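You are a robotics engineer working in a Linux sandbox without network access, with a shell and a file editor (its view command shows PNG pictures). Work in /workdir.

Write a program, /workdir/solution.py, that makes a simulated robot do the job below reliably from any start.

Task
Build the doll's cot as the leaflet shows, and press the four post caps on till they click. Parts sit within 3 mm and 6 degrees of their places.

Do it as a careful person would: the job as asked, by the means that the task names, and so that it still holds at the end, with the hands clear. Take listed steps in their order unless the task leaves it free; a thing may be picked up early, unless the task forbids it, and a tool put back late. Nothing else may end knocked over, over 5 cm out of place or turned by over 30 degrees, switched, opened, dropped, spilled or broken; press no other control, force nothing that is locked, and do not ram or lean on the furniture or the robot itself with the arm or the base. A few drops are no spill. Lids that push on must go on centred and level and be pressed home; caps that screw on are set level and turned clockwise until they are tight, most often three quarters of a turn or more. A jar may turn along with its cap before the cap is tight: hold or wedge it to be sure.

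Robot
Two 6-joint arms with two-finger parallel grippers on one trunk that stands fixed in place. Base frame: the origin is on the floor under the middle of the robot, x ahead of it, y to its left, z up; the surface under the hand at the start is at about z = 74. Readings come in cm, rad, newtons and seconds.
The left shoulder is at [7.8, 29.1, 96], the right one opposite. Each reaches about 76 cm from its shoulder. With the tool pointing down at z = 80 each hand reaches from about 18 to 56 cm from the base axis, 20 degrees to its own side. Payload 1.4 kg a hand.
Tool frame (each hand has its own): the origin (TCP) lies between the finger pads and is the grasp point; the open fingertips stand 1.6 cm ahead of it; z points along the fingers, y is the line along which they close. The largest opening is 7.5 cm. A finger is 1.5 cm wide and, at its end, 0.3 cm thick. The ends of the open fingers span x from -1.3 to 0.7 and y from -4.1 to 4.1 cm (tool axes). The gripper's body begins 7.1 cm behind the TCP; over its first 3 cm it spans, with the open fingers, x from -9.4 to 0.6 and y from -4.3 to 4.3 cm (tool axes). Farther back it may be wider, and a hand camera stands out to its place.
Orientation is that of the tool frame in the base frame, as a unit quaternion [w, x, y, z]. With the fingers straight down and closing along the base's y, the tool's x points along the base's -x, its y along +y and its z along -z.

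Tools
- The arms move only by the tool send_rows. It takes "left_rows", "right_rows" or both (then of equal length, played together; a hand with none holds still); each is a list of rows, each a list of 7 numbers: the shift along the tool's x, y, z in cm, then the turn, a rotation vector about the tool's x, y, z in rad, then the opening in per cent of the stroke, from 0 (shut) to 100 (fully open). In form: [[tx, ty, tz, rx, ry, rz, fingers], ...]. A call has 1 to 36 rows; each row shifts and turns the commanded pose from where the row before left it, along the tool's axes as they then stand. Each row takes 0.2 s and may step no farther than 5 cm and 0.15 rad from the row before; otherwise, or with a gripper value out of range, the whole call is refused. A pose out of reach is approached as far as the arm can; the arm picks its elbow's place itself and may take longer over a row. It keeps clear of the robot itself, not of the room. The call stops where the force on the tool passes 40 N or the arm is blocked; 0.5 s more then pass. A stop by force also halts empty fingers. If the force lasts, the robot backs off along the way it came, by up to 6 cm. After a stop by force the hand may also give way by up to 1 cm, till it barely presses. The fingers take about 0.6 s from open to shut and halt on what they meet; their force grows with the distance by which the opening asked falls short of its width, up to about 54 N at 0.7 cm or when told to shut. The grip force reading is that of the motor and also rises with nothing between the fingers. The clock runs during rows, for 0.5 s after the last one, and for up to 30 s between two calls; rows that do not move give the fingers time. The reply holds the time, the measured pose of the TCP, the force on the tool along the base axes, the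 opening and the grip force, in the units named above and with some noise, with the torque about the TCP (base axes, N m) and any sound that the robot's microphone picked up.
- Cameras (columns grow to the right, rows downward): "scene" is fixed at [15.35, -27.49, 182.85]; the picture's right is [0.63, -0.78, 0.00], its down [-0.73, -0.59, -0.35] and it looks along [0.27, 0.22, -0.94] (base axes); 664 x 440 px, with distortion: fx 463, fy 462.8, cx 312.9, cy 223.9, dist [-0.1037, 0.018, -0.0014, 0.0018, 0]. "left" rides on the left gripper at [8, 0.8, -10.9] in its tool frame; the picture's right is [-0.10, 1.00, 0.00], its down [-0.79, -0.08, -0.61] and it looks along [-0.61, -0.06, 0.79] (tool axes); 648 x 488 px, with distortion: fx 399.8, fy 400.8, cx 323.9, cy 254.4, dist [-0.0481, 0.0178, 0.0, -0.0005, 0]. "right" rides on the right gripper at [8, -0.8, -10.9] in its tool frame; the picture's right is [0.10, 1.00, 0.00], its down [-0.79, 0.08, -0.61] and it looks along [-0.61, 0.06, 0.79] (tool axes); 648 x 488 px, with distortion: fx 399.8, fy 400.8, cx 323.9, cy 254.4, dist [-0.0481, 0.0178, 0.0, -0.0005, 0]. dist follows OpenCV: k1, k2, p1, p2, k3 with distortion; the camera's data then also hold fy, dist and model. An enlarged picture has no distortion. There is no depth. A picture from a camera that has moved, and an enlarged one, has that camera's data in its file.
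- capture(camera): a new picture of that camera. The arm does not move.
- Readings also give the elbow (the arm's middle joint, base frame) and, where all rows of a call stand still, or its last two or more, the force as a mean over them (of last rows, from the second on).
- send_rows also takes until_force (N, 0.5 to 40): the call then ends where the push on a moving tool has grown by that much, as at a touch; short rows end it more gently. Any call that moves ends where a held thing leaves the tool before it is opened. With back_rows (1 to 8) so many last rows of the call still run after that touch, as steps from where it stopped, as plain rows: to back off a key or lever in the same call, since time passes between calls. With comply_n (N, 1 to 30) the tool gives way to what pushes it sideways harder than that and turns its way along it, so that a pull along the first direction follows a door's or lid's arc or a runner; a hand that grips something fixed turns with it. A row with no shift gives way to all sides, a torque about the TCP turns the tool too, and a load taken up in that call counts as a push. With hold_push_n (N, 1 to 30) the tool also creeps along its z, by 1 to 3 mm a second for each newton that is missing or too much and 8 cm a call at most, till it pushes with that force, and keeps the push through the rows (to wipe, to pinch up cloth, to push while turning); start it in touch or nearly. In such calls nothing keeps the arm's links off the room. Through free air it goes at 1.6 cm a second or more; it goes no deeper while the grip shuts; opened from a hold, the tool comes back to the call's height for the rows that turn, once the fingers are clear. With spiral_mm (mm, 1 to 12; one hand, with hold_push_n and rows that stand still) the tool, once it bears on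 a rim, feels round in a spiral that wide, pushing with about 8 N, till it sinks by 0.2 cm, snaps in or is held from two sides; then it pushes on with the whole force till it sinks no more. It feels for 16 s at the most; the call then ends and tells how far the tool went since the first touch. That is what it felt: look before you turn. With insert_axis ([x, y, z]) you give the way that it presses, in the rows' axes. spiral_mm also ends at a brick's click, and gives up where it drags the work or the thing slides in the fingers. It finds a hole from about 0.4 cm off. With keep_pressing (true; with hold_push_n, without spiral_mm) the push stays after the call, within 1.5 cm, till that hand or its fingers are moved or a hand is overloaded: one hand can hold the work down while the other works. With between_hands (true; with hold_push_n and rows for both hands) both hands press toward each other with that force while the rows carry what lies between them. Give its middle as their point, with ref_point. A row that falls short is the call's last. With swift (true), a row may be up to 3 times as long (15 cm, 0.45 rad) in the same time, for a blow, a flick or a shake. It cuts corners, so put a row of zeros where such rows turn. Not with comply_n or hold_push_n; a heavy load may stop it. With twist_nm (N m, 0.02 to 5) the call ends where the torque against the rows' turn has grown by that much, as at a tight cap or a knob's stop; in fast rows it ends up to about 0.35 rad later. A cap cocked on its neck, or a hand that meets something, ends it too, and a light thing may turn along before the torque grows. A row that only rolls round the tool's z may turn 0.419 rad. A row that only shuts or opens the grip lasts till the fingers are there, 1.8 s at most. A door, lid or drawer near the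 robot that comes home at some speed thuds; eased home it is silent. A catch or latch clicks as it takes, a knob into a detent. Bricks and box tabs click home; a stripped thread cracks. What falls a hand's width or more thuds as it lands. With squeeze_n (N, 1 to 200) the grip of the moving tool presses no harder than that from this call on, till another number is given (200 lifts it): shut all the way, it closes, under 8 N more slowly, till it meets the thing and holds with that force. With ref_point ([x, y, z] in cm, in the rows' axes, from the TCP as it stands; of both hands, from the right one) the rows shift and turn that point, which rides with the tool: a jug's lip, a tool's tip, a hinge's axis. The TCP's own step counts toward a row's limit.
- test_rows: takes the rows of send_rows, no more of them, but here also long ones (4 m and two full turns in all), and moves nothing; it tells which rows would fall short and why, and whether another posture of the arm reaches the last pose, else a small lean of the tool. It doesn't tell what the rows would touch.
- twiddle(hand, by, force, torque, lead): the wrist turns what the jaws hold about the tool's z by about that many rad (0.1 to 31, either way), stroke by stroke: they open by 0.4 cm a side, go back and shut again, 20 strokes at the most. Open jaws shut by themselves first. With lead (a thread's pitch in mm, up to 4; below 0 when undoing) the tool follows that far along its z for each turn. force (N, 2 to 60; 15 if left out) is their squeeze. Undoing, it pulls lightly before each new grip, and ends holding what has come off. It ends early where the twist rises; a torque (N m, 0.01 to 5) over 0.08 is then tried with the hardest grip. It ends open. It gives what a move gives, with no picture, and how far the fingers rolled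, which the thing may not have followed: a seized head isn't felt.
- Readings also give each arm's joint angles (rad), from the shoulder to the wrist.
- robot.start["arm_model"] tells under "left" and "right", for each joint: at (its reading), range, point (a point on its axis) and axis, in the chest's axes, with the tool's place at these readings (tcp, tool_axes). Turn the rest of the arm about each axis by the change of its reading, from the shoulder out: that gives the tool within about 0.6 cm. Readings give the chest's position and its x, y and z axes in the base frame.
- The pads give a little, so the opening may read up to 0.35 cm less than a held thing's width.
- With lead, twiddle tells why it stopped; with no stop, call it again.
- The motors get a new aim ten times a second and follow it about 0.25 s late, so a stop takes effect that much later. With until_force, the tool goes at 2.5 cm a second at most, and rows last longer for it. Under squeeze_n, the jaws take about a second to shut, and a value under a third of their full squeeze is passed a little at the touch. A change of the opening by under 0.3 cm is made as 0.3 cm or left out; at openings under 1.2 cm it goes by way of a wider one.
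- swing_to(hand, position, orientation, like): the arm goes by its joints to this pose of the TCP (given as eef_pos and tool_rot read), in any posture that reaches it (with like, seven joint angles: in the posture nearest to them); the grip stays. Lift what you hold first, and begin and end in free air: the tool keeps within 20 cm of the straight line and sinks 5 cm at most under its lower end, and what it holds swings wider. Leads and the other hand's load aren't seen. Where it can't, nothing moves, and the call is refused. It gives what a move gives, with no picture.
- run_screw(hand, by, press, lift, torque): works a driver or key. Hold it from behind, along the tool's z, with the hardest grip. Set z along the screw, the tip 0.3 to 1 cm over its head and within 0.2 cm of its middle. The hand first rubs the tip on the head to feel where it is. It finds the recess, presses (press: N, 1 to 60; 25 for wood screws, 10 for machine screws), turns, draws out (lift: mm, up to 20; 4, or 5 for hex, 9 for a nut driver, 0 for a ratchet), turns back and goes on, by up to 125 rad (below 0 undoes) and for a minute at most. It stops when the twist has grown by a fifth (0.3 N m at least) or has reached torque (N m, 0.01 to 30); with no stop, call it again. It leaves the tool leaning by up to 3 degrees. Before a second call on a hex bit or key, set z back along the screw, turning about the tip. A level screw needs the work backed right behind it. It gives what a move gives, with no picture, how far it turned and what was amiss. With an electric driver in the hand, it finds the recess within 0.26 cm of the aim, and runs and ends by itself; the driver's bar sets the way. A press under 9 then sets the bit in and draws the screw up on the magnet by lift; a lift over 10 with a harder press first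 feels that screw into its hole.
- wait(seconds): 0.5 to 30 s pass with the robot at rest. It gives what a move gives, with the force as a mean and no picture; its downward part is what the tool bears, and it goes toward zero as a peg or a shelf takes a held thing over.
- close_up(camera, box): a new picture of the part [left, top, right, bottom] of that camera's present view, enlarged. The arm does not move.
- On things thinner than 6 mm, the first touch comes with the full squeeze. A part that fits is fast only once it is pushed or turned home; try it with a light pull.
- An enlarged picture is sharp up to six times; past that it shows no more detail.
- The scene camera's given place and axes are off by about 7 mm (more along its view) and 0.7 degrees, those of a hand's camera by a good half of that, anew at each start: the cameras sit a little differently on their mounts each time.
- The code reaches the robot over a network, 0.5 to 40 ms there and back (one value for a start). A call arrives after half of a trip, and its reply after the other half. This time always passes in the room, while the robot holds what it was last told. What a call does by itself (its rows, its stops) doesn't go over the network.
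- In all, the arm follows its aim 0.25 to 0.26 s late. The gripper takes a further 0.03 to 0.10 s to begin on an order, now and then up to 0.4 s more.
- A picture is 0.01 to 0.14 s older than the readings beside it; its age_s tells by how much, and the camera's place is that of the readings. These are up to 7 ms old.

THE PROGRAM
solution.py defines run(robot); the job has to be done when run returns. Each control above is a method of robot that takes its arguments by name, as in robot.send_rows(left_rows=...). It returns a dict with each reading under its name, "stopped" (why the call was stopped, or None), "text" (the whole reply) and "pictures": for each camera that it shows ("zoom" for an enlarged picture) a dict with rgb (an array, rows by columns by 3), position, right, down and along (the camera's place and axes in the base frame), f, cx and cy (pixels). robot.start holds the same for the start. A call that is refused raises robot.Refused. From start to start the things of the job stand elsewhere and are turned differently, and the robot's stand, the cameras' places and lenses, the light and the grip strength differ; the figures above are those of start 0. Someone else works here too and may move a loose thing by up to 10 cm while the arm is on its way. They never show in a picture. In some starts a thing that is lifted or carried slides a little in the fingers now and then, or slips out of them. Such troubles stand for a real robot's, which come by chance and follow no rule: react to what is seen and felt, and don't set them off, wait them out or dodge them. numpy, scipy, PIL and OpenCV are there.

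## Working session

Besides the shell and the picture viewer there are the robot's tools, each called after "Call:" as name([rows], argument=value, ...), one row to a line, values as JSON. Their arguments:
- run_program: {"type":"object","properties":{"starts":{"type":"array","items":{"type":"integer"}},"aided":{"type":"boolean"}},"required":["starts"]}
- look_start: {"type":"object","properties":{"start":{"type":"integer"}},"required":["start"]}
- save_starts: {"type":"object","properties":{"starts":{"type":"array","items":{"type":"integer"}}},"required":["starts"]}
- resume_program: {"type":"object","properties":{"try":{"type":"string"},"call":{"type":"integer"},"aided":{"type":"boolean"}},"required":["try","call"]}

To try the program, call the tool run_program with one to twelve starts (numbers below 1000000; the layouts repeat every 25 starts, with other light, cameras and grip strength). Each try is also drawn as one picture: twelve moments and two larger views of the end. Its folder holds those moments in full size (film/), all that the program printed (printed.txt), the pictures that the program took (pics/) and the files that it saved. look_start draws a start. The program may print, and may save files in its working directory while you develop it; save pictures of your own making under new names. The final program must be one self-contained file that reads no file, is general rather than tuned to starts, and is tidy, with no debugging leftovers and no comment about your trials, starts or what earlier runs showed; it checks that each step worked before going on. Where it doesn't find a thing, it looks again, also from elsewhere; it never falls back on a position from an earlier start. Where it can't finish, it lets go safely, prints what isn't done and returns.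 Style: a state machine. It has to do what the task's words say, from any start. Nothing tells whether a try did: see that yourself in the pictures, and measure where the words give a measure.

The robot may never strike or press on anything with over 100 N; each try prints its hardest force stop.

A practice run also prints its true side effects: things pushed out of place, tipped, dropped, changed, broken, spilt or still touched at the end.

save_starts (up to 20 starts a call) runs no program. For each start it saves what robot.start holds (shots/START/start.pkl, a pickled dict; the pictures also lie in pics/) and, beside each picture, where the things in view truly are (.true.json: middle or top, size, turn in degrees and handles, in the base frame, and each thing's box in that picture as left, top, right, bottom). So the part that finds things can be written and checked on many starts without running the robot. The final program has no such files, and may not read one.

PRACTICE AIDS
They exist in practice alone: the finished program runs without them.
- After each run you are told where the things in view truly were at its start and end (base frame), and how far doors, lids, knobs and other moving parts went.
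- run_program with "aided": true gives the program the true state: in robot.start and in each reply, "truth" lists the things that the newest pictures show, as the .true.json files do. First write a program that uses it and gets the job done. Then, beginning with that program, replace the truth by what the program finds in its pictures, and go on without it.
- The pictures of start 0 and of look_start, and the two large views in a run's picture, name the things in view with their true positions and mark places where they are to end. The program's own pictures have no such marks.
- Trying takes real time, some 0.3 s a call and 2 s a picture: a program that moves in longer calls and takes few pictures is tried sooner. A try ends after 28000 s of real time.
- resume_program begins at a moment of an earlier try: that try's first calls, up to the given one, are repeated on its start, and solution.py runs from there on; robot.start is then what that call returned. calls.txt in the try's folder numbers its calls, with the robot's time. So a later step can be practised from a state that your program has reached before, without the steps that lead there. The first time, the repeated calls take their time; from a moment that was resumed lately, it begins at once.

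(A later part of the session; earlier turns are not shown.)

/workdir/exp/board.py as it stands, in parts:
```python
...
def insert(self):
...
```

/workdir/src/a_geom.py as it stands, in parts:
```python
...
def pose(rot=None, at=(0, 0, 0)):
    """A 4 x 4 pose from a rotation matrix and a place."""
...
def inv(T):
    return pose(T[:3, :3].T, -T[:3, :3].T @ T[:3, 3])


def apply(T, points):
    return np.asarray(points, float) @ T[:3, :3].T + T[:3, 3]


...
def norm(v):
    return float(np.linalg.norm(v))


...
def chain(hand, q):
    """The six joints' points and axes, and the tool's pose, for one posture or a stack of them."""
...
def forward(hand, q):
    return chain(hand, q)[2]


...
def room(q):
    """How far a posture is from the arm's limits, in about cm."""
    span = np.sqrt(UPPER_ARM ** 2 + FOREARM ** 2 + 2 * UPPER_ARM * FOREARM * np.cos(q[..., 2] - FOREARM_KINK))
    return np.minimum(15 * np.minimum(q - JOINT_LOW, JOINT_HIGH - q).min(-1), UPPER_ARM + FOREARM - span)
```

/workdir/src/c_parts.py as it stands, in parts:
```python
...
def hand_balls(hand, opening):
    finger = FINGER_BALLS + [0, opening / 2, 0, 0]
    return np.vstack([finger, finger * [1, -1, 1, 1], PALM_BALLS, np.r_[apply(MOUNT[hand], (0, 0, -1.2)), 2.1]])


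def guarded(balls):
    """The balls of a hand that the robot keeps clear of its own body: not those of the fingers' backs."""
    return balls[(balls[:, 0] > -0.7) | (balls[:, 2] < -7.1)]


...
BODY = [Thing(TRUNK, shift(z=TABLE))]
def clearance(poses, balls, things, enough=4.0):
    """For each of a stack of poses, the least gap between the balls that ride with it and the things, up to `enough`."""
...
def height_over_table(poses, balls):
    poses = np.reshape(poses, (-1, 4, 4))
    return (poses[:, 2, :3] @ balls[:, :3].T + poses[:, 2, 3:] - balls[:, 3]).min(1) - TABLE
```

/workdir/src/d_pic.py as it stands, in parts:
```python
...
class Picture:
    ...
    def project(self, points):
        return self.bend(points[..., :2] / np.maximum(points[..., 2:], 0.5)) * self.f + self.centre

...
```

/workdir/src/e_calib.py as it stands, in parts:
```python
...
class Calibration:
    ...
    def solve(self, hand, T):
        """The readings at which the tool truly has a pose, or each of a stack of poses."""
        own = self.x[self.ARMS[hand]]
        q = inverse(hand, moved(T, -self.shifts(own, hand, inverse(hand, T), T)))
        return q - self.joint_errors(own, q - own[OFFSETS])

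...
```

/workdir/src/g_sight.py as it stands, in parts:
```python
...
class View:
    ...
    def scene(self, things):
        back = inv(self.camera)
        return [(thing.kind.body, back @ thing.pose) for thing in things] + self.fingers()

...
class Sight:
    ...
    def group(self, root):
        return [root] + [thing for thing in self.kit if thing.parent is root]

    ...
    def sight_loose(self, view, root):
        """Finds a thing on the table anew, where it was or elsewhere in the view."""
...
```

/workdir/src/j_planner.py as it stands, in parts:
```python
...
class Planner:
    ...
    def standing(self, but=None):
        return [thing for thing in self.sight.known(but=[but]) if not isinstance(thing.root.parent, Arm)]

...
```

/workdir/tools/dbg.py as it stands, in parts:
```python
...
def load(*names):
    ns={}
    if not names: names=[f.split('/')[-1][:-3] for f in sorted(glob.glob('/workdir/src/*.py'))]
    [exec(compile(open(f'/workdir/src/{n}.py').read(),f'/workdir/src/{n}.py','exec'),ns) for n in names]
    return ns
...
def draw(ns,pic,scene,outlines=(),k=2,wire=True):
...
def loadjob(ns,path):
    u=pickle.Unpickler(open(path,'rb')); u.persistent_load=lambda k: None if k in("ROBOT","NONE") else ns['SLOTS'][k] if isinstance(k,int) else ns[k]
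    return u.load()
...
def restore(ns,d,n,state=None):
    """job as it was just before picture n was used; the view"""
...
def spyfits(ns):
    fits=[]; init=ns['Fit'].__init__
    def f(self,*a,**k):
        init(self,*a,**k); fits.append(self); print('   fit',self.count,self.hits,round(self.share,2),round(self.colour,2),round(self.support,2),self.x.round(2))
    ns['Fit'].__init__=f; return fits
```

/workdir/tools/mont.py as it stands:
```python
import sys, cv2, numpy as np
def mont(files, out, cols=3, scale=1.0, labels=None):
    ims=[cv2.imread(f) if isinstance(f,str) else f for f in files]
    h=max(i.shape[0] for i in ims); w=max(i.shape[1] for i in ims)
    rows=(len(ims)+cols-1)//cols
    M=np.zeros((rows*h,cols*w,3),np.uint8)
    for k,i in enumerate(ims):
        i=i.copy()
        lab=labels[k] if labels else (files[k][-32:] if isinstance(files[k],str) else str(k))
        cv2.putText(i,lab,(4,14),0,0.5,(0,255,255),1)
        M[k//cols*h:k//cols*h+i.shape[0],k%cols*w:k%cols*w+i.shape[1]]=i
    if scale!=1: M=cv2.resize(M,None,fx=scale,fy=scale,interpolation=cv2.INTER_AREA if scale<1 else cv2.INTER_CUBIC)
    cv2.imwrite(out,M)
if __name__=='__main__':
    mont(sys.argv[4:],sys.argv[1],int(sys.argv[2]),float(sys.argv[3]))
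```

```bash
cd /workdir; cat > /tmp/a.py <<'E'
import sys; sys.path.insert(0,'/workdir/tools')
from dbg import *
ns=load(); d='runs/027_start101'
fits=spyfits(ns); ims=[]
V=pickle.load(open(d+'/views.pk','rb'))
for n in (68,):
    job,v=restore(ns,d,n)
    for t,T in zip(job.sight.kit,[x for x in V if x['pic']==n][0]['poses']):
        if t.parent is None and t is not job.sight.frame: t.place=T
    root=job.errand.thing.root
    g=job.sight.group(root)
    ims.append(draw(ns,v.picture,v.scene(g),k=1))
    job.sight.sight_loose(v,root)
    for f in fits[:1]+fits[-1:]:
        ims.append(draw(ns,v.picture,f.scene,f.outlines,k=1,wire=False))
mont(ims,'/tmp/m.png',3,0.8)
E
python3 /tmp/a.py; sed -n 60,203p src/c_parts.py
```

```text
   fit 66 48 0.73 0.67 0.03 [-0.01 -0.16 -0.08  0.   -0.   -0.  ]
   fit 50 43 0.86 0.86 0.62 [-0.11  0.06 -0.06  0.   -0.   -0.01]
    spans = (-x, x), (-y, y), (0, height)
    return Kind(name, material, [box(*spans, material), *extra], [block(*spans)])


FRAME = frame_kind()
PLOT = plain_kind("plot", WOOD, 13.0, 7.5, PIN_TOP)
SLAT = plain_kind("slat", BLUE, 1.8, 5.2, 1.0)
RAIL = plain_kind("top rail", WOOD, 13.0, 1.1, 1.4, [hole(x, 0, 1.4, 0.42) for x in (-POST_X, *HOLES_X, POST_X)])
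HEADBOARD = board_kind("headboard", PINK, 7.85, 10.8)
FOOTBOARD = board_kind("footboard", GREEN, 6.05, 7.85)
SPINDLE = Kind("spindle", WHITE,
               [round_solid(0, 0, profile, WHITE, pitch=0.2) for profile in
                ([(0.25, 0), (0.4, 0.15), (0.4, TENON)], [(0.62, TENON), (0.62, 9.65)], [(0.4, 9.65), (0.4, 10.55), (0.25, 10.7)])],
               [column(0, 0, (0, 10.7), 0.62)], symmetry=0.0)
CAP = Kind("post cap", YELLOW, [round_solid(0, 0, [(1.15, 0), (1.15, 1.52), (0.93, 2.09), (0.41, 2.4)], YELLOW, pitch=0.15)],
           [column(0, 0, (0, 2.4), 1.15)], symmetry=0.0)
STAND = plain_kind("spindle stand", BROWN, 4.69, 8.91, 2.5)
RACK = plain_kind("board rack", BROWN, 6.0, 4.0, 2.6)
SHEET = [apply(turn(y=0.53), (x, y, z)) for x in (0, 0.3) for y in (-21, 21) for z in (0.2, 30)]
LEAFLET = Kind("leaflet", WHITE, [Solid(SHEET, WHITE)],
               [block((0.586 * z - 0.3, 16), (-21, 21), (z, z + 2)) for z in range(0, 26, 2)], symmetry=2 * math.pi)
STAND_PLACES = [shift(x, y, 1.3) for x in (-2.5, 2.5) for y in (-6.75, -2.25, 2.25, 6.75)]
RACK_PLACES = {HEADBOARD: shift(-3.8, 0, 0.8), FOOTBOARD: shift(3.8, 0, 0.8)}

# ---------------------------------------------------------------- the hand

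FULL_OPENING = 7.5
MOUNT = {"left": from_vec([8.0, 0.8, -10.9, -0.498, -0.548, 1.604]),
         "right": from_vec([8.0, -0.8, -10.9, -0.532, -0.484, 1.415])}
# Sections of a finger: z, front x, back x, and outer and inner y from the pad's face.
FINGER_SECTIONS = np.array([(1.6, 0.45, -0.34, 0.22, 0.0), (1.5, 0.62, -0.75, 0.265, 0.0), (-1.04, 0.55, -2.82, 0.766, 0.056),
                            (-4.2, 0.62, -5.86, 2.01, 0.31), (-7.1, 0.62, -9.4, 2.4, 0.45)])


def finger_body(side):
    rings = [[(x, side * y, z) for x in (front, back) for y in (outer, inner)] for z, front, back, outer, inner in FINGER_SECTIONS]
    return [Solid(rings[i] + rings[i + 1], METAL, drawn=i < 3, pitch=0.12) for i in range(4)]


FINGERS = {side: Body(finger_body(side)) for side in BOTH}
PALM = Body([box((-9.4, 0.6), (-4.3, 4.3), (-10, -6.4), METAL, drawn=False)])


def hand_scene(mount, opening):
    """The fingers and the palm as their own camera sees them."""
    tool = inv(mount)
    return [(FINGERS[side], tool @ shift(y=side * opening / 2)) for side in BOTH] + [(PALM, tool)]


def finger_balls():
    """Balls (x, y, z, radius) that fill the finger on the +y side of a shut hand."""
    balls, z = [], 1.48
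    while z > -7:
        front, back, outer, inner = (np.interp(-z, -FINGER_SECTIONS[:, 0], FINGER_SECTIONS[:, k]) for k in range(1, 5))
        radius = (outer - inner) / 2
        pitch = max(0.5, 1.3 * radius)
        balls += [(x, inner + radius, z, radius) for x in np.linspace(front - radius, back + radius, 1 + int((front - back) / pitch))]
        z -= pitch
    return np.array(balls)


FINGER_BALLS = finger_balls()
PALM_BALLS = np.array([(x, y, -7.8, 1.2) for x in np.linspace(-8.3, -0.5, 5) for y in np.linspace(-3.4, 3.4, 5)]
                      + [(x, y, -10, 2.1) for x in (-7.3, -4.4, -1.5) for y in (-2.6, 0, 2.6)]
                      + [(-4.4, 0, z, r) for z, r in ((-12, 3.4), (-15, 3.6), (-18, 4.5), (-23, 4.5))]
                      + [(x, 0, -12, 1.3) for x in (0.5, 2.5, 4.5, 6.5)])


def hand_balls(hand, opening):
    finger = FINGER_BALLS + [0, opening / 2, 0, 0]
    return np.vstack([finger, finger * [1, -1, 1, 1], PALM_BALLS, np.r_[apply(MOUNT[hand], (0, 0, -1.2)), 2.1]])


def guarded(balls):
    """The balls of a hand that the robot keeps clear of its own body: not those of the fingers' backs."""
    return balls[(balls[:, 0] > -0.7) | (balls[:, 2] < -7.1)]


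def skin_balls(kind, place):
    """Points about 1.2 cm apart on the faces of a kind's blocks, as balls."""
    balls = []
    for x, y, z, *half, rounding in kind.blocks:
        half[2] = max(half[2] - rounding, 0.0)
        grid = np.array(list(itertools.product(*(np.linspace(-h, h, 1 + math.ceil(2 * h / 1.2)) for h in half))))
        skin = grid[(abs(grid) > np.array(half) - 1e-6).any(1)]
        balls.append(np.c_[apply(place, skin + [x, y, z]), np.full(len(skin), rounding)])
    return np.vstack(balls)


# ---------------------------------------------------------------- things and the room between them

TRUNK = Kind("trunk", METAL, PALM.solids,
             [block((-10, 8), (-38, 38), (0, 27)), block((0, 17.0), (-44, 44), (5, 6.5))] + [column(6, 30 * s, (0, 27), 9.0) for s in BOTH])
HAND = Kind("hand", METAL, PALM.solids,
            [block((-0.9 * (2.2 - z), 0.7), (-5, 5), (z, z + 1)) for z in np.arange(-5, 1)]
            + [block((-12, 3), (-8, 8), (-12, -4.5)), column(-4.4, 0, (-30, -12), 7.5), block((0, 13), (-5.5, 5.5), (-16.5, -7))])
FOREARM_TUBE = Kind("forearm", METAL, PALM.solids, [column(0, 0, (-6, FOREARM + 6), 8.0)])


class Thing:
    """Something of a kind, placed in the room or on a parent: another thing or a hand. It may be `slack` off its place."""

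    def __init__(self, kind, place=None, parent=None, slack=0.0):
        self.kind, self.place, self.parent, self.slack = kind, place, parent, slack

    @property
    def pose(self):
        return self.place if self.parent is None else self.parent.pose @ self.place

    @property
    def root(self):
        """The thing that it stands on or in, else itself."""
        return self.parent if isinstance(self.parent, Thing) else self


BODY = [Thing(TRUNK, shift(z=TABLE))]


def clearance(poses, balls, things, enough=4.0):
    """For each of a stack of poses, the least gap between the balls that ride with it and the things, up to `enough`."""
    poses = np.reshape(poses, (-1, 4, 4))
    points = (balls[:, :3] @ poses[:, :3, :3].transpose(0, 2, 1) + poses[:, None, :3, 3]).reshape(-1, 3)
    radii, gaps = np.tile(balls[:, 3], len(poses)), np.full(len(points), float(enough))
    for thing in things:
        T, blocks = thing.pose, thing.kind.blocks
        outer = blocks[:, 3:6] + blocks[:, 6:] * [1, 1, 0]
        low, high = (blocks[:, :3] - outer).min(0), (blocks[:, :3] + outer).max(0)
        middle, half = apply(T, (low + high) / 2), abs(T[:3, :3]) @ (high - low) / 2
        near = np.flatnonzero(abs(points[:, 0] - middle[0]) - radii < half[0] + enough)
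        for axis in (1, 2):
            near = near[abs(points[near, axis] - middle[axis]) - radii[near] < half[axis] + enough]
        if len(near):
            local = (points[near] - T[:3, 3]) @ T[:3, :3]
            for piece in blocks:
                x, y, z = (abs(local - piece[:3]) - piece[3:6]).T
                side = np.hypot(np.maximum(x, 0), np.maximum(y, 0)) + np.minimum(np.maximum(x, y), 0) - piece[6]
                gap = np.hypot(np.maximum(side, 0), np.maximum(z, 0)) + np.minimum(np.maximum(side, z), 0)
                gaps[near] = np.minimum(gaps[near], gap - radii[near] - thing.slack)
    return gaps.reshape(len(poses), len(balls)).min(1)


def height_over_table(poses, balls):
    poses = np.reshape(poses, (-1, 4, 4))
    return (poses[:, 2, :3] @ balls[:, :3].T + poses[:, 2, 3:] - balls[:, 3]).min(1) - TABLE
```

View /tmp/m.png

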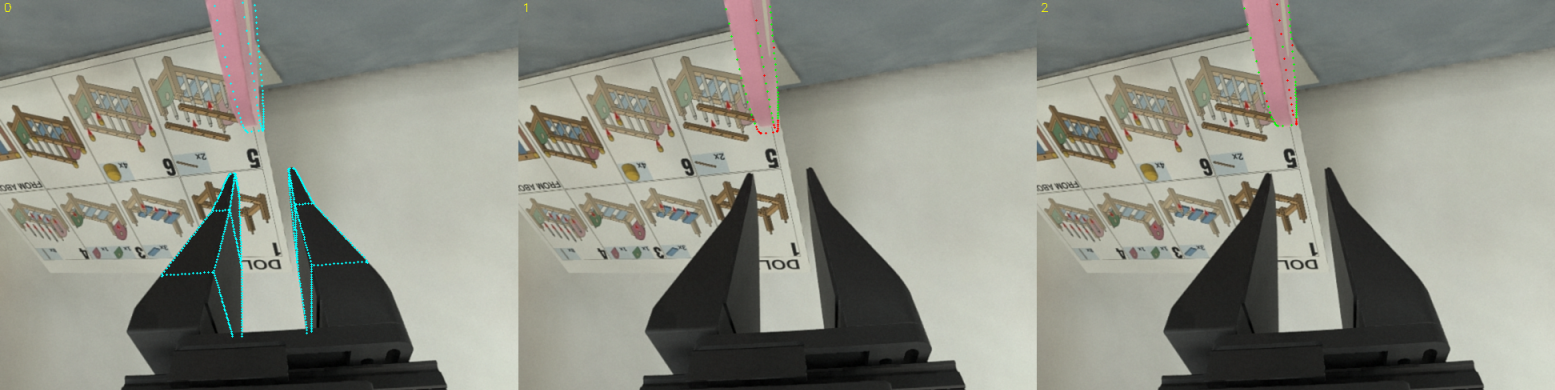

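```bash
cd /workdir; cat > /tmp/a.py <<'E'
import sys; sys.path.insert(0,'/workdir/tools')
from dbg import *
ns=load(); globals().update(ns); d='runs/027_start124'
for f in sorted(glob.glob(d+'/state_01[5-9]*_grip.pk')):
    job,_,_=loadjob(ns,f); e=job.errand; G=e.thing.pose@e.grasp
    b=guarded(hand_balls(e.arm.hand,e.width+2*e.spare)); 
    q=e.arm.solve(G); R=forward(e.arm.hand,q)
    g=np.array([clearance(R,b[i:i+1],BODY)[0] for i in range(len(b))]); i=g.argmin()
    print(f[-22:],e.arm.hand,'true gap',clearance(G,b,BODY),'read gap',g[i],b[i],apply(R,b[i,:3]),'q',q, 'joints',chain(e.arm.hand,q)[0][2:4].round(1).tolist())
E
python3 /tmp/a.py; cat src/h_route.py; sed -n 95,171p src/a_geom.py
```

```text
124/state_0151_grip.pk left true gap [2.193] read gap 1.941467661789978 [-8.3 -3.4 -7.8  1.2] [ 17.762 -26.989  87.456] q [ 1.233  1.241  0.742  0.767  1.234 -0.753] joints [[14.9, 4.5, 104.5], [23.2, -18.9, 100.2]]
124/state_0163_grip.pk left true gap [2.275] read gap 1.956516637939637 [-8.3 -3.4 -7.8  1.2] [ 17.778 -26.99   87.458] q [ 1.233  1.241  0.742  0.766  1.233 -0.753] joints [[14.9, 4.5, 104.5], [23.2, -18.9, 100.2]]
124/state_0176_grip.pk left true gap [2.29] read gap 1.9731310812444136 [-8.3 -3.4 -7.8  1.2] [ 17.786 -26.954  87.462] q [ 1.233  1.238  0.748  0.763  1.233 -0.753] joints [[14.9, 4.6, 104.6], [23.2, -18.9, 100.2]]
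124/state_0189_grip.pk left true gap [3.239] read gap 3.5480188801649533 [-0.67  -3.417 -2.752  0.623] [ 21.171 -21.516  79.265] q [ 1.171  1.067  1.132  0.452  1.11  -0.762] joints [[15.8, 6.9, 108.7], [24.9, -14.6, 99.2]]


# ---------------------------------------------------------------- ways through the room

LEAST_ROOM = 0.35  # how near a planned pose may come to the arm's limits


def azimuth(hand, point):
    return math.atan2(point[1] - shoulder(hand)[1], point[0] - shoulder(hand)[0])


def fan_pose(hand, heading, radius=24.0, height=100.0, pitch=0.0):
    """A pose high over the near part of the table, facing away from the shoulder."""
    return tool_pose((*shoulder(hand)[:2] + radius * np.array([math.cos(heading), math.sin(heading)]), height), heading, pitch)


def rest_pose(hand):
    return fan_pose(hand, -0.45 * SIDE[hand])


def gaps(poses, balls, things, enough=4.0):
    return np.minimum(clearance(poses, balls, things, enough), height_over_table(poses, balls))


def viewpoints(arm, target, distances, sightlines):
    """Poses in reach from which the hand's camera looks down at a point, along one of some lines past its fingers."""
    poses = []
    for swerve, pitch in itertools.product(np.linspace(-1.5, 1.5, 11), np.arange(-0.6, 0.9, 0.2)):
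        T = tool_pose((0, 0, 0), azimuth(arm.hand, target) + swerve, pitch)
        poses += [moved(T, target - apply(T @ MOUNT[arm.hand], distance * unit(line))) for distance in distances for line in sightlines]
    poses = np.array(poses)
    return poses[room(arm.solve(poses)) > 1.5]


def in_view(hand, T, point):
    """Whether the camera has a point in its picture, on the near side of the fingers, with the tool at this pose."""
    x, y, z = apply(inv(T @ MOUNT[hand]), point)
    return abs(x) < 0.6 * z and -0.5 * z < y < 0.1 * z


def escapes(hand, T):
    """Poses above and behind a pose, where a way may begin or end."""
    inward, back = -unit((T[:3, 3] - shoulder(hand)) * [1, 1, 0]), unit(T[:3, 0] * [1, 1, 0] - T[:3, 2] * [1, 1, 0])
    poses = []
    for height, way in itertools.product((0, 2.5, 5, 9, 14, 19), (0 * back, 4 * inward, 10 * inward, 18 * inward, 5 * back, 12 * back)):
        away = moved(T, way + [0, 0, height])
        poses += [away, nudged(away, np.r_[0, 0, 0, 0.35 * np.cross((0, 0, 1), inward)])]
    return poses[2:]


def route(arm, goal, balls, things):
    """Postures on the way to a pose, the goal's too, such that moves by the joints keep the balls clear of the things."""
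    hand = arm.hand
    fan = [fan_pose(hand, SIDE[hand] * heading, *rest) for heading in (-0.5, -0.1, 0.3, 0.7, 1.0)
           for rest in ((22, 101, 0.0), (30, 107, 0.45))]
    poses = np.array([arm.pose, goal, *escapes(hand, arm.pose), *escapes(hand, goal), *fan])
    q, free = arm.solve(poses), gaps(poses, balls, things)
    marks = (np.array([(0, 0, 0, 1), (-9, 0, -9, 1), (9, 0, -11, 1), (0, 12, 0, 1)]) @ poses.transpose(0, 2, 1))[..., :3]
    apart = np.linalg.norm(marks[:, None] - marks, axis=-1).max(-1)

    @functools.cache
    def passable(a, b, margin):
        """The margin is waived near the ends, as far as they are close to something themselves."""
        stops = arm.pose_at(np.linspace(q[a], q[b], 2 + int(apart[a, b] / min(margin, 1.5))))
        funnels = [free[end] - 0.2 + 0.15 * np.linalg.norm(stops[:, :3, 3] - poses[end, :3, 3], axis=1) for end in (0, 1)]
        return (gaps(stops, balls, things, margin) >= np.minimum(np.minimum(*funnels), margin)).all()

    for margin in (2.5, 1.3, 0.6):
        usable = (room(q) > LEAST_ROOM) & (free >= np.minimum(margin, free[:2].min() - 0.1))
        usable[:2] = True
        cost = (apart + 4.0) * np.outer(usable, usable)
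        for _ in range(250):
            before, path = csgraph.dijkstra(cost, indices=0, return_predecessors=True)[1], [1]
            if before[1] < 0:
                break
            while path[0]:
                path.insert(0, before[path[0]])
            blocked = next((leg for leg in zip(path, path[1:]) if not passable(*leg, margin)), None)
            if blocked is None:
                return q[path[1:]]
            cost[blocked] = 0
            cost[:, blocked] += 2.0 * (cost[:, blocked] > 0)
    raise Trouble(f"the {hand} arm finds no free way")

def tool_pose(at, heading, pitch=0.0):
    """The tool with level jaws: its camera faces the heading, its fingers lean that way by pitch."""
    return flat(*at, heading) @ turn(y=-pitch) @ DOWN


# ---------------------------------------------------------------- the arms' build

SIDE = {"left": -1.0, "right": 1.0}
UPPER_ARM, FOREARM, FOREARM_KINK = 26.4, math.hypot(24.5, 6.0), math.atan2(6.0, 24.5)
WRIST_DROP = 7.4
WRIST_IN_TOOL = np.array([-4.4, 0.0, -16.63])
JOINT_LOW = np.array([-1.5, -1.2, 0.25, -1.53, 0.45, -2.05])
JOINT_HIGH = np.array([2.0, 2.05, 2.75, 1.53, 2.69, 2.05])


def shoulder(hand):
    return np.array([6.0, -30.0 * SIDE[hand], 96.0])


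def hinge(axis, angle, at=(0, 0, 0)):
    """A step followed by a turn about one of the three axes, for one angle or a stack of them."""
    T = np.tile(shift(*at), (*np.shape(angle), 1, 1))
    i, j = (axis + 1) % 3, (axis + 2) % 3
    T[..., i, i] = T[..., j, j] = np.cos(angle)
    T[..., j, i], T[..., i, j] = np.sin(angle), -np.sin(angle)
    return T


def chain(hand, q):
    """The six joints' points and axes, and the tool's pose, for one posture or a stack of them."""
    s, q, right_angle = SIDE[hand], np.moveaxis(np.asarray(q, float), -1, 0), math.pi / 2
    T, points, axes = np.eye(4), [], []
    for axis, sign, angle, step in ((2, s, q[0], shoulder(hand)), (1, 1, q[1], (2, 0, 0)),
                                    (1, 1, q[2] - right_angle, (0, 0, UPPER_ARM)), (1, 1, q[3] - right_angle, (24.5, 0, 6)),
                                    (0, -s, q[4] - right_angle, (0, 0, -WRIST_DROP)), (2, -s, q[5], (0, 0, 0))):
        T = T @ hinge(axis, sign * angle, step)
        points.append(T[..., :3, 3])
        axes.append(sign * T[..., :3, axis])
    return np.stack(points, -2), np.stack(axes, -2), T @ (DOWN @ shift(*-WRIST_IN_TOOL))


def forward(hand, q):
    return chain(hand, q)[2]


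def jacobian(hand, q, point):
    """The shift of a point that rides with the tool, and the tool's turn, for each joint's turn."""
    points, axes, _ = chain(hand, q)
    return np.vstack([np.cross(axes, point - points).T, axes.T])


def inverse(hand, T):
    """Joint angles for a pose or a stack of poses; where it is out of reach, the arm is stretched."""
    s = SIDE[hand]
    R = T[..., :3, :3]
    w = T[..., :3, 3] + R @ WRIST_IN_TOOL - shoulder(hand)
    az = np.arctan2(w[..., 1], w[..., 0])
    c, n = np.cos(az)[..., None], np.sin(az)[..., None]
    M = R * [-1, 1, -1]
    m0, m1 = c * M[..., 0, :] + n * M[..., 1, :], c * M[..., 1, :] - n * M[..., 0, :]
    lean = np.arctan2(m0[..., 2], M[..., 2, 2])
    sway = -np.arcsin(np.clip(m1[..., 2], -1, 1))
    roll = np.arctan2(m1[..., 0], m1[..., 1])
    dx = np.hypot(w[..., 0], w[..., 1]) - 2 + WRIST_DROP * np.sin(lean)
    dz = w[..., 2] + WRIST_DROP * np.cos(lean)
    span = np.hypot(dx, dz)
    bend = np.arccos(np.clip((span ** 2 - UPPER_ARM ** 2 - FOREARM ** 2) / (2 * UPPER_ARM * FOREARM), -1, 1))
    q1 = np.arctan2(dx, dz) - np.arctan2(FOREARM * np.sin(bend), UPPER_ARM + FOREARM * np.cos(bend))
    q2 = bend + FOREARM_KINK
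    return np.stack([s * az, q1, q2, lean + math.pi - q1 - q2, math.pi / 2 - s * sway, -s * roll], -1)


def room(q):
    """How far a posture is from the arm's limits, in about cm."""
    span = np.sqrt(UPPER_ARM ** 2 + FOREARM ** 2 + 2 * UPPER_ARM * FOREARM * np.cos(q[..., 2] - FOREARM_KINK))
    return np.minimum(15 * np.minimum(q - JOINT_LOW, JOINT_HIGH - q).min(-1), UPPER_ARM + FOREARM - span)
```

```bash
cd /workdir; cat > /tmp/a.py <<'E'
import sys; sys.path.insert(0,'/workdir/tools')
from dbg import *
ns=load(); globals().update(ns); d='runs/027_start112'
V=pickle.load(open(d+'/views.pk','rb')); ims=[]; labs=[]
for n in (27,28,29,30,31,32,33,34,35,38,40,43,48,217,245,380):
    job,v=restore(ns,d,n); rec=[x for x in V if x['pic']==n][0]
    caps=[t for t in rec['truth'] or [] if 'cap' in t['name']]
    e=job.errand; i=job.sight.kit.index(e.thing); P=rec['poses'][i]
    if P is None: P=last
    last=P
    caps.sort(key=lambda t:norm(np.array(t['centre'])-P[:3,3]))
    print(n,e.thing.kind.name,P[:3,3].round(1),[(t['centre'],t['tilt'],t['yaw']) for t in caps[:1]])
    c=np.array(caps[0]['centre']) if caps and norm(np.array(caps[0]['centre'])-P[:3,3])<9 else P[:3,3]+[0,0,1.2]
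    u,w=v.picture.project(apply(inv(v.camera),c)).astype(int)
    im=np.pad(v.picture.rgb[:,:,::-1].astype(np.uint8),((300,300),(300,300),(0,0)))
    u=np.clip(u,-200,800);w=np.clip(w,-200,700)
    ims.append(cv2.resize(im[w+250:w+350,u+250:u+350],None,fx=2.5,fy=2.5,interpolation=cv2.INTER_CUBIC)); labs.append(str(n))
mont(ims,'/tmp/m.png',6,1,labs)
E
python3 /tmp/a.py; cat src/b_solid.py; awk -F'[][ ]' '$2>=100 && $2<114' runs/027_start112/log.txt | cut -c1-200 | grep -v "frame in"
```

```text
27 post cap [ 43.1 -43.9  74. ] []
28 post cap [ 45.6 -19.7  74. ] []
29 post cap [ 45.3 -19.5  74. ] []
30 post cap [ 45.3 -19.2  73.9] []
31 post cap [ 45.3 -19.2  73.9] []
32 post cap [ 45.8 -23.9  74. ] []
33 post cap [ 45.7 -23.4  74. ] []
34 post cap [ 45.7 -23.4  74. ] []
35 post cap [ 45.7 -23.4  74. ] []
38 post cap [ 45.7 -23.4  74. ] []
40 post cap [ 45.7 -23.8  74. ] []
43 post cap [ 45.7 -23.7  74. ] []
48 post cap [ 45.6 -22.9  74. ] []
217 post cap [ 50.3 -20.3  88.9] []
245 post cap [37.5  3.5 88.9] []
380 post cap [ 36.8 -29.2  74. ] []


# ---------------------------------------------------------------- solids

WOOD, HOLE, BLUE, YELLOW, PINK, GREEN, WHITE, BROWN, METAL = range(9)
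NOTHING = -1


class Solid:
    """A convex piece of one material, with sample points along its edges."""

    def __init__(self, corners, material, drawn=True, pitch=0.3):
        corners = np.asarray(corners, float)
        hull = ConvexHull(corners)
        self.material, self.corners = material, corners[hull.vertices]
        self.planes = np.unique(np.round(hull.equations, 5) + 0.0, axis=0)
        self.middle = (corners.min(0) + corners.max(0)) / 2
        self.radius = np.linalg.norm(corners - self.middle, axis=1).max()
        samples = []
        for face, (simplex, others) in enumerate(zip(hull.simplices, hull.neighbors)):
            for k, other in enumerate(others):
                n0, n1 = hull.equations[face, :3], hull.equations[other, :3]
                if drawn and other > face and n0 @ n1 < 0.99995:
                    a, b = corners[np.delete(simplex, k)]
                    count = max(1, round(norm(b - a) / pitch))
                    samples += [np.r_[a + (b - a) * (i + 0.5) / count, unit(b - a), n0, n1] for i in range(count)]
        self.samples = np.array(samples).reshape(-1, 12)

    def depth(self, origin, rays):
        """How far each unit ray runs before it meets the solid."""
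        slope = rays @ self.planes[:, :3].T
        slope[np.abs(slope) < 1e-9] = 1e-9
        t = -(self.planes[:, :3] @ origin + self.planes[:, 3]) / slope
        enter, leave = np.where(slope < 0, t, 0).max(1), np.where(slope > 0, t, np.inf).min(1)
        return np.where(enter < leave, enter, np.inf)


class Body:
    """A rigid thing made of solids. Its square edges count as creases if it is one plain piece, holes aside."""

    def __init__(self, solids):
        self.solids = solids
        self.samples = np.vstack([s.samples for s in solids])
        self.materials = np.concatenate([np.full(len(s.samples), s.material) for s in solids])
        plain = sum(s.material != HOLE for s in solids) == 1
        self.creases = plain & (self.materials != HOLE) & ((self.samples[:, 6:9] * self.samples[:, 9:]).sum(1) < 0.3)
        self.corners = np.vstack([s.corners for s in solids])
        self.middles, self.radii = np.array([s.middle for s in solids]), np.array([s.radius for s in solids])


def box(xs, ys, zs, material, **options):
    return Solid(list(itertools.product(xs, ys, zs)), material, **options)


def round_solid(x, y, profile, material, sides=20, **options):
    """An upright solid of revolution from (radius, height) pairs."""
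    a = np.arange(sides) * 2 * math.pi / sides
    grow = 2 / (1 + math.cos(math.pi / sides))
    rings = [np.c_[x + r * grow * np.cos(a), y + r * grow * np.sin(a), np.full(sides, z)] for r, z in profile]
    return Solid(np.vstack(rings), material, **options)


def hole(x, y, z, radius):
    return round_solid(x, y, [(radius, z - 0.02), (radius, z + 0.004)], HOLE, sides=14)


def cast(scene, rays):
    """Depth and material of what each ray from the camera meets in a list of (body, pose in the camera)."""
    depth, material = np.full(len(rays), np.inf), np.full(len(rays), NOTHING)
    for body, T in scene:
        origin, local = inv(T)[:3, 3], rays @ T[:3, :3]
        to_middles = body.middles - origin
        passing = (to_middles ** 2).sum(1)[:, None] - (to_middles @ local.T) ** 2 < body.radii[:, None] ** 2
        for k in np.flatnonzero(passing.any(1)):
            near = np.flatnonzero(passing[k])
            found = body.solids[k].depth(origin, local[near])
            nearer = found < depth[near]
            depth[near[nearer]], material[near[nearer]] = found[nearer], body.solids[k].material
    return depth, material
[100 p27 32s]   loose post cap 27 n=68 1.00 1.00 1.00 x=0.0
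[100 p27 32s] set down [ 0.007  0.159  0.01   0.    -0.    -0.002]
[100 p27 32s] == choose
[100 p27 32s] == approach right post cap [ 46. -20.] to [37. 10. 74.] pitch 0.75 at [0.  0.  1.8] cost 2.9
[103 p28 32s]   loose post cap 28 n=68 0.97 0.97 0.93 x=0.4
[105 p29 33s]   loose post cap 29 n=71 0.99 0.92 0.94 x=0.3
[105 p29 33s] change [-0.333  0.476 -0.148  0.     0.    -0.01 ]
[105 p29 33s] == grip
[107 p29 33s] descent [-0.005 -0.145 -0.322 -0.09  -0.007 -0.011]
[110 p29 33s] grasp miss [-0.087 -0.26  -0.531 -0.131  0.004 -0.055]
[112 p29 33s] opening 1.39 2.3
[112 p29 33s] TROUBLE the fingers missed the post cap
[112 p29 33s] == recover
```

View /tmp/m.png

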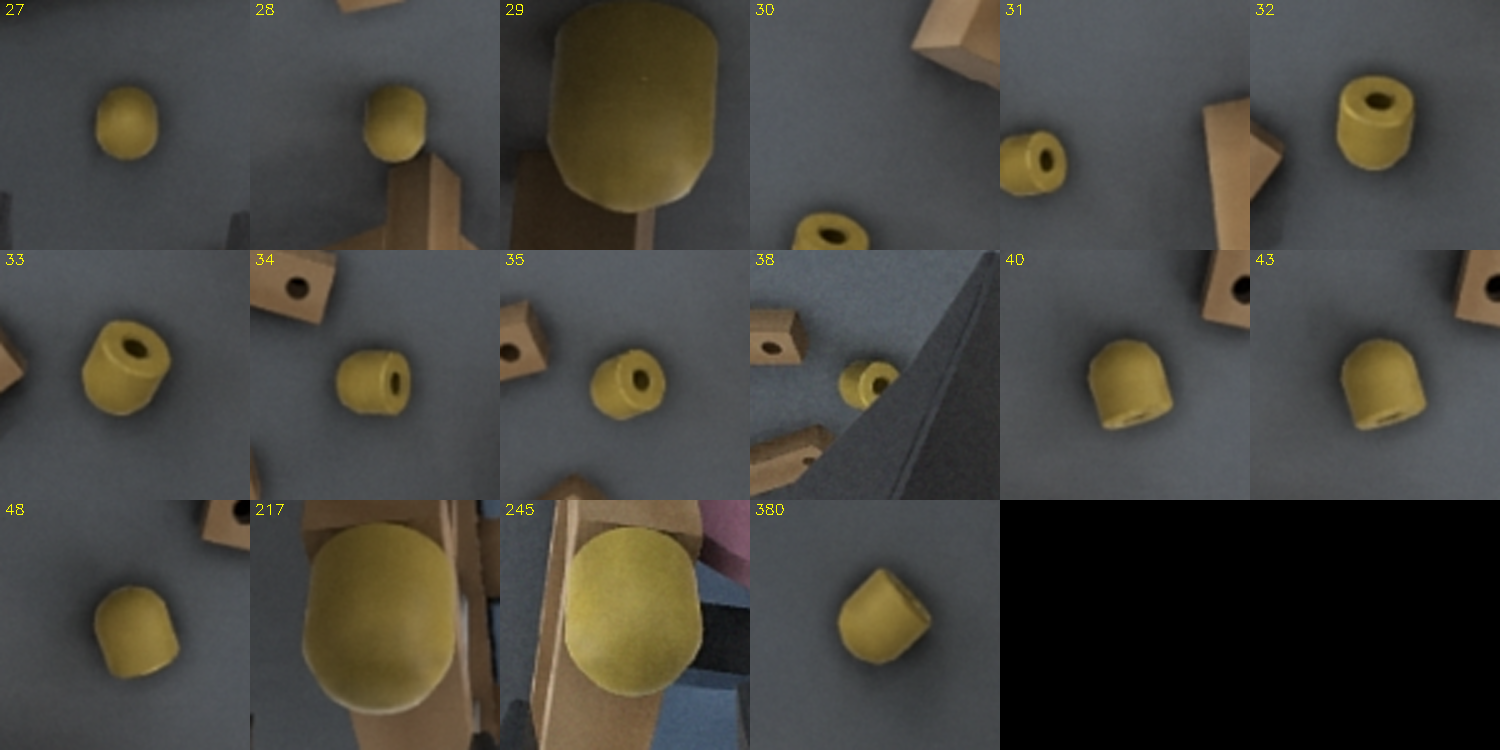

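```bash
cd /workdir; cat > /tmp/a.py <<'E'
import glob,re,numpy as np
rows=[]
for f in sorted(glob.glob('runs/02[67]*/log.txt')):
    cur=None
    for l in open(f):
        if '== approach' in l or '== hand_over' in l: cur=l.split('] ',1)[1].strip()[:100]
        if 'grasp miss' in l:
            v=np.array(l.split('grasp miss [')[1].split(']')[0].split(),float); rows.append((np.linalg.norm(v[:3]),v,f[5:17],l.split()[0],cur))
n=np.array([r[0] for r in rows]); print(len(n),np.percentile(n,[50,80,90,95,99]).round(2))
for r in sorted(rows,key=lambda r:-r[0])[:16]: print(r[1].round(2),*r[2:])
E
python3 /tmp/a.py; cat > /tmp/b.py <<'E'
import sys; sys.path.insert(0,'/workdir/tools')
from dbg import *
ns=load(); globals().update(ns); d='runs/027_start112'
job,_,_=loadjob(ns,d+'/state_0105_grip.pk'); e=job.errand; G=e.thing.pose@e.grasp
b=hand_balls(e.arm.hand,e.width+2*e.spare); things=job.planner.standing(e.thing)
g=np.array([clearance(G,b[i:i+1],things)[0] for i in range(len(b))]); i=g.argsort()[:3]
print(g[i],b[i],apply(G,b[i,:3]), height_over_table(G,b), room(e.arm.solve(G)), e.arm.solve(G), G[:3,2])
E
python3 /tmp/b.py; sed -n '106,112p' runs/027_start112/calls.txt | cut -c1-200
```

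```text
205 [0.11 0.2  0.28 0.32 0.46]
[-0.6  -0.05  0.   -0.04  0.18 -0.  ] 027_start124 [948 == approach right post cap [ 55. -20.] to [11.9 -6.4 14.9] pitch 0.45 at [0.  0.  1.9] cost 4.3
[-0.09 -0.26 -0.53 -0.13  0.   -0.06] 027_start112 [110 == approach right post cap [ 46. -20.] to [37. 10. 74.] pitch 0.75 at [0.  0.  1.8] cost 2.9
[ 0.41 -0.2   0.04 -0.01 -0.09 -0.02] 026_start0/l [96 == approach right slat [ 54. -33.] to [-6.8  0.   3.8] pitch 0.30 at [0.  1.5 1.8] cost 3.2
[ 0.39  0.18 -0.04  0.03 -0.09  0.  ] 027_start112 [242 == approach right slat [ 63. -26.] to [ 6.8 -0.   3.8] pitch 0.45 at [0.  0.  1.8] cost 7.7
[ 0.3   0.03  0.25  0.05 -0.03 -0.04] 027_start124 [557 == approach right spindle [37. 10.] to [ 6.9 -6.4  3.8] pitch 0.45 at [0.  0.  8.3] cost 2.1
[-0.37  0.06 -0.11  0.    0.07 -0.03] 027_start112 [792 == approach left spindle [45. 24.] to [-2.3  6.4  3.8] pitch 0.45 at [0.  0.  8.3] cost 2.1
[ 0.32  0.13 -0.01  0.02 -0.07  0.03] 027_start110 [211 == approach right slat [ 53. -14.] to [ 6.8 -0.   3.8] pitch 0.45 at [0.  0.  1.8] cost 3.1
[-0.02  0.02  0.35  0.    0.01 -0.  ] 027_start103 [821 == approach right spindle [36. -4.] to [2.3 6.4 3.8] pitch 0.15 at [0.  0.  8.8] cost 1.5
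[ 0.28  0.    0.18  0.02 -0.09 -0.02] 026_start18/ [238 == approach right frame [ 58. -16.] to [ 49.5 -26.   74. ] pitch 0.65 at [ 6.8 -5.9  4.2] cost 6.0
[ 0.25  0.16  0.15  0.07 -0.09 -0.01] 027_start103 [336 == hand_over left footboard [53.  3.] to [24. -6. 91.] pitch 0.90 at [ 0.  -3.8  6.3] cost 11.2
[ 0.23  0.22 -0.01  0.01 -0.03  0.04] 027_start103 [198 == approach right slat [ 58. -44.] to [ 6.8 -0.   3.8] pitch 0.45 at [0.  0.  1.8] cost 2.5
[-0.22  0.18 -0.14 -0.03  0.04  0.01] 027_start101 [1001 == approach right post cap [ 62. -10.] to [11.9 -6.4 14.9] pitch 0.75 at [0.  0.  1.8] cost 4.0
[-0.22  0.2  -0.08  0.06  0.05  0.01] 027_start124 [856 == approach right top rail [ 31. -48.] to [ 0.   6.4 13.5] pitch 0.00 at [0.  0.  1.8] cost 1.7
[-0.24 -0.09 -0.18 -0.02  0.1  -0.03] 027_start110 [902 == approach right post cap [ 35. -15.] to [11.9 -6.4 14.9] pitch 0.75 at [0.  0.  1.8] cost 4.8
[-0.12  0.26 -0.1   0.05  0.04 -0.01] 027_start101 [124 == approach right slat [ 47. -66.] to [ 6.8 -0.   3.8] pitch 0.45 at [0.  0.  1.8] cost 3.2
[-0.2  -0.12 -0.19 -0.04  0.07 -0.01] 027_start103 [176 == approach right frame [ 61. -23.] to [ 44.5 -26.   74. ] pitch 0.00 at [0.4 5.9 4.2] cost 3.6
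[0.633 1.028 1.038] [[-8.3  0.  -7.8  1.2]
 [-8.3 -1.7 -7.8  1.2]
 [-8.3  1.7 -7.8  1.2]] [[ 45.464 -18.514  87.043]
 [ 47.119 -18.904  87.043]
 [ 43.809 -18.124  87.044]] [0.131] 6.321940889316147 [ 0.086  0.672  1.97   0.198  0.871 -1.23 ] [ 0.156  0.663 -0.732]
106 236.9 s send_rows
107 238.9 s send_rows
108 239.8 s send_rows
109 240.8 s send_rows
110 241.7 s send_rows
111 242.8 s send_rows
112 244.0 s send_rows
```

```bash
cd /workdir; cat tools/sub.py; cat tools/pt.sh; cat tools/plantest.py; cat tools/brief.py; cat exp/all.py; cat tools/build.py
```

```text
def sub(p,*pairs):
    p='/workdir/'+p; s=open(p).read()
    for a,b in zip(pairs[::2],pairs[1::2]):
        if isinstance(a,tuple): i=s.index(a[0]); a=s[i:s.index(a[1],i+1) if a[1] else None]
        assert s.count(a)==1,(p,a,s.count(a)); s=s.replace(a,b)
    open(p,'w').write(s)
cd /workdir
A=($@); [ $# = 0 ] && A=($(seq 0 23))
E=(); O=(); for i in ${!A[@]}; do [ $((i%2)) = 0 ] && E+=(${A[$i]}) || O+=(${A[$i]}); done
(OMP_NUM_THREADS=1 python3 tools/${T:-plantest}.py ${E[@]} > /tmp/pa.txt 2>&1 & OMP_NUM_THREADS=1 python3 tools/${T:-plantest}.py ${O[@]} > /tmp/pb.txt 2>&1; wait); cat /tmp/pa.txt /tmp/pb.txt | sort -s -n
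"""planner only: teleports things"""
import sys,time; sys.path.insert(0,'/workdir/tools')
from dbg import *
ns=load(); globals().update(ns)
L=pickle.load(open('/workdir/layouts.pk','rb'))
class R: start=pickle.load(open('/workdir/shots/0/start.pkl','rb'))
def mk(s):
    link,cal=Link(R),Calibration(); arms={h:Arm(link,cal,h) for h in SIDE}; sight=Sight(link,cal)
    for t,p in zip(sight.kit,L[s]): t.place=p
    return Planner(arms,sight)
def pit(e): return f"{e.arm.hand[0]}{math.acos(min(1,-e.grasp[2,2])):.2f}"
if __name__=='__main__':
  for s in map(int,sys.argv[1:]):
    P=mk(s); t0=time.time(); out=f"{s}:"
    last=None; n=0
    while P.open_steps():
        e=P.preparation() if n<15 else None
        if e:
            d=to_vec(inv(e.thing.pose)@e.target); n+=1
            out+=f" [{'DRAG ' if isinstance(e,Drag) else ''}{e.thing.kind.name} {pit(e)} {norm(d[:3]):.0f}cm {np.degrees(d[5]):.0f}d c{e.cost:.0f}]"; e.thing.place=e.target
            continue
        e=P.next_insertion(None)
        if not e: out+=f" STUCK {P.open_steps()[0][0].kinds[0].name} {len(P.open_slots(P.open_steps()[0]))}"; st=P.open_steps()[0]
        if not e:
            for sl,pt in zip(P.open_slots(st),P.spare(st)): P.filled[sl]=pt; pt.place,pt.parent=sl.place,P.frame
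            continue
        if e.thing.kind is not last: out+=" |"; last=e.thing.kind
        out+=" "+pit(e)+f"/{e.cost:.0f}"
        if e.sequel: e=e.sequel; out+=">"+pit(e)
        P.filled[e.slot]=e.thing; e.thing.place,e.thing.parent=e.target,P.frame
    print(out.replace('0.','.'),f"({time.time()-t0:.0f}s)",flush=True)
"""one line per errand"""
import sys,re
for d in sys.argv[1:]:
    print('#',d); line=''
    for l in open(d+'/log.txt'):
        m=re.match(r'\[(\d+) p(\d+) (\d+)s\] +(.*)',l)
        if not m: print(l.rstrip()[:150]); continue
        c,t=m[1],m[4]; nums=lambda: [float(x) for x in re.findall(r'-?\d+\.?\d*(?:e-?\d+)?',t)]
        if t.startswith('== approach'):
            print(line); w=t.split(); line=f"{c} {w[2][0]} {re.search(r'(left|right) (.*?) \[',t)[2][-7:]} p{re.search(r'pitch (\S+)',t)[1]} c{w[-1]}"
        elif t.startswith('== hand_over'): line+=f' HAND{c}'
        elif t.startswith('== search'): line+=f' SEARCH{c}'
        elif t.startswith('== carry') and 'HAND' in line: line+=f" p{re.search(r'pitch (\S+)',t)[1]}"
        elif t.startswith('change'):
            v=nums(); 
            if max(map(abs,v[:2]))>1: line+=f" moved({v[0]:.1f},{v[1]:.1f})"
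        elif t.startswith('descent'):
            v=nums()
            if max(map(abs,v[:3]))>.45: line+=f" desc({v[0]:.1f},{v[1]:.1f},{v[2]:.1f})"
        elif t.startswith('miss'): line+='.'
        elif t.startswith('press'): line+=' P'+'/'.join(f'{x:.2f}' for x in nums())
        elif t.startswith('swayed'): line+=' S'+'/'.join(f'{x:.2f}' for x in nums())
        elif t.startswith('corners'): line+=' C'+'/'.join(f'{x:.2f}' for x in nums())
        elif t.startswith('home'): line+=f' H{nums()[0]:.2f}'
        elif t.startswith('HEARD'): line+=' '+t[6:]
        elif t.startswith('placed'): v=nums(); line+=f' ok n{v[0]:.0f} s{v[1]} z{v[4]:.2f} '+(f'T({v[8]:.1f},{v[9]:.1f},{v[10]:.1f},{v[11]:.0f})' if len(v)>11 else '')
        elif t.startswith(('set down','dragged')): v=nums(); line+=f' {t[:4]}({v[0]:.1f},{v[1]:.1f},{v[5]:.2f})'
        elif t.startswith(('TROUBLE','LOST')): line+=f' !{c} '+t[8:70]+'!'
        elif t.endswith('None') and ('held in' in t or 'loose' in t): line+=' none'+re.search(r'\d+',t)[0]
        elif 'held in' in t and 'None [' in t: line+=' heldnone'+re.search(r'\d+',t)[0]
        elif t=='end': line+=f' END {c}'
    print(line.replace('0.','.') if 0 else line)
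END = lambda job: print("filled", len(job.planner.filled), CALLS, PICS, round(time.process_time()-T0))
"""build.py [final] | [extra.py ...] [resume=path]"""
import sys,glob,base64
s=''.join(open(f).read() for f in sorted(glob.glob('/workdir/src/*.py')))
a=sys.argv[1:]
if a!=['final']:
    s+=open('/workdir/tools/devwrap.py').read()
    for x in a:
        if x.startswith('resume='): s+=f"\nRESUME={base64.b64encode(open(x[7:],'rb').read())!r}\n"
        else: s+='\n'+open(x).read()
open('/workdir/solution.py','w').write(s)
compile(s,'solution.py','exec')
```

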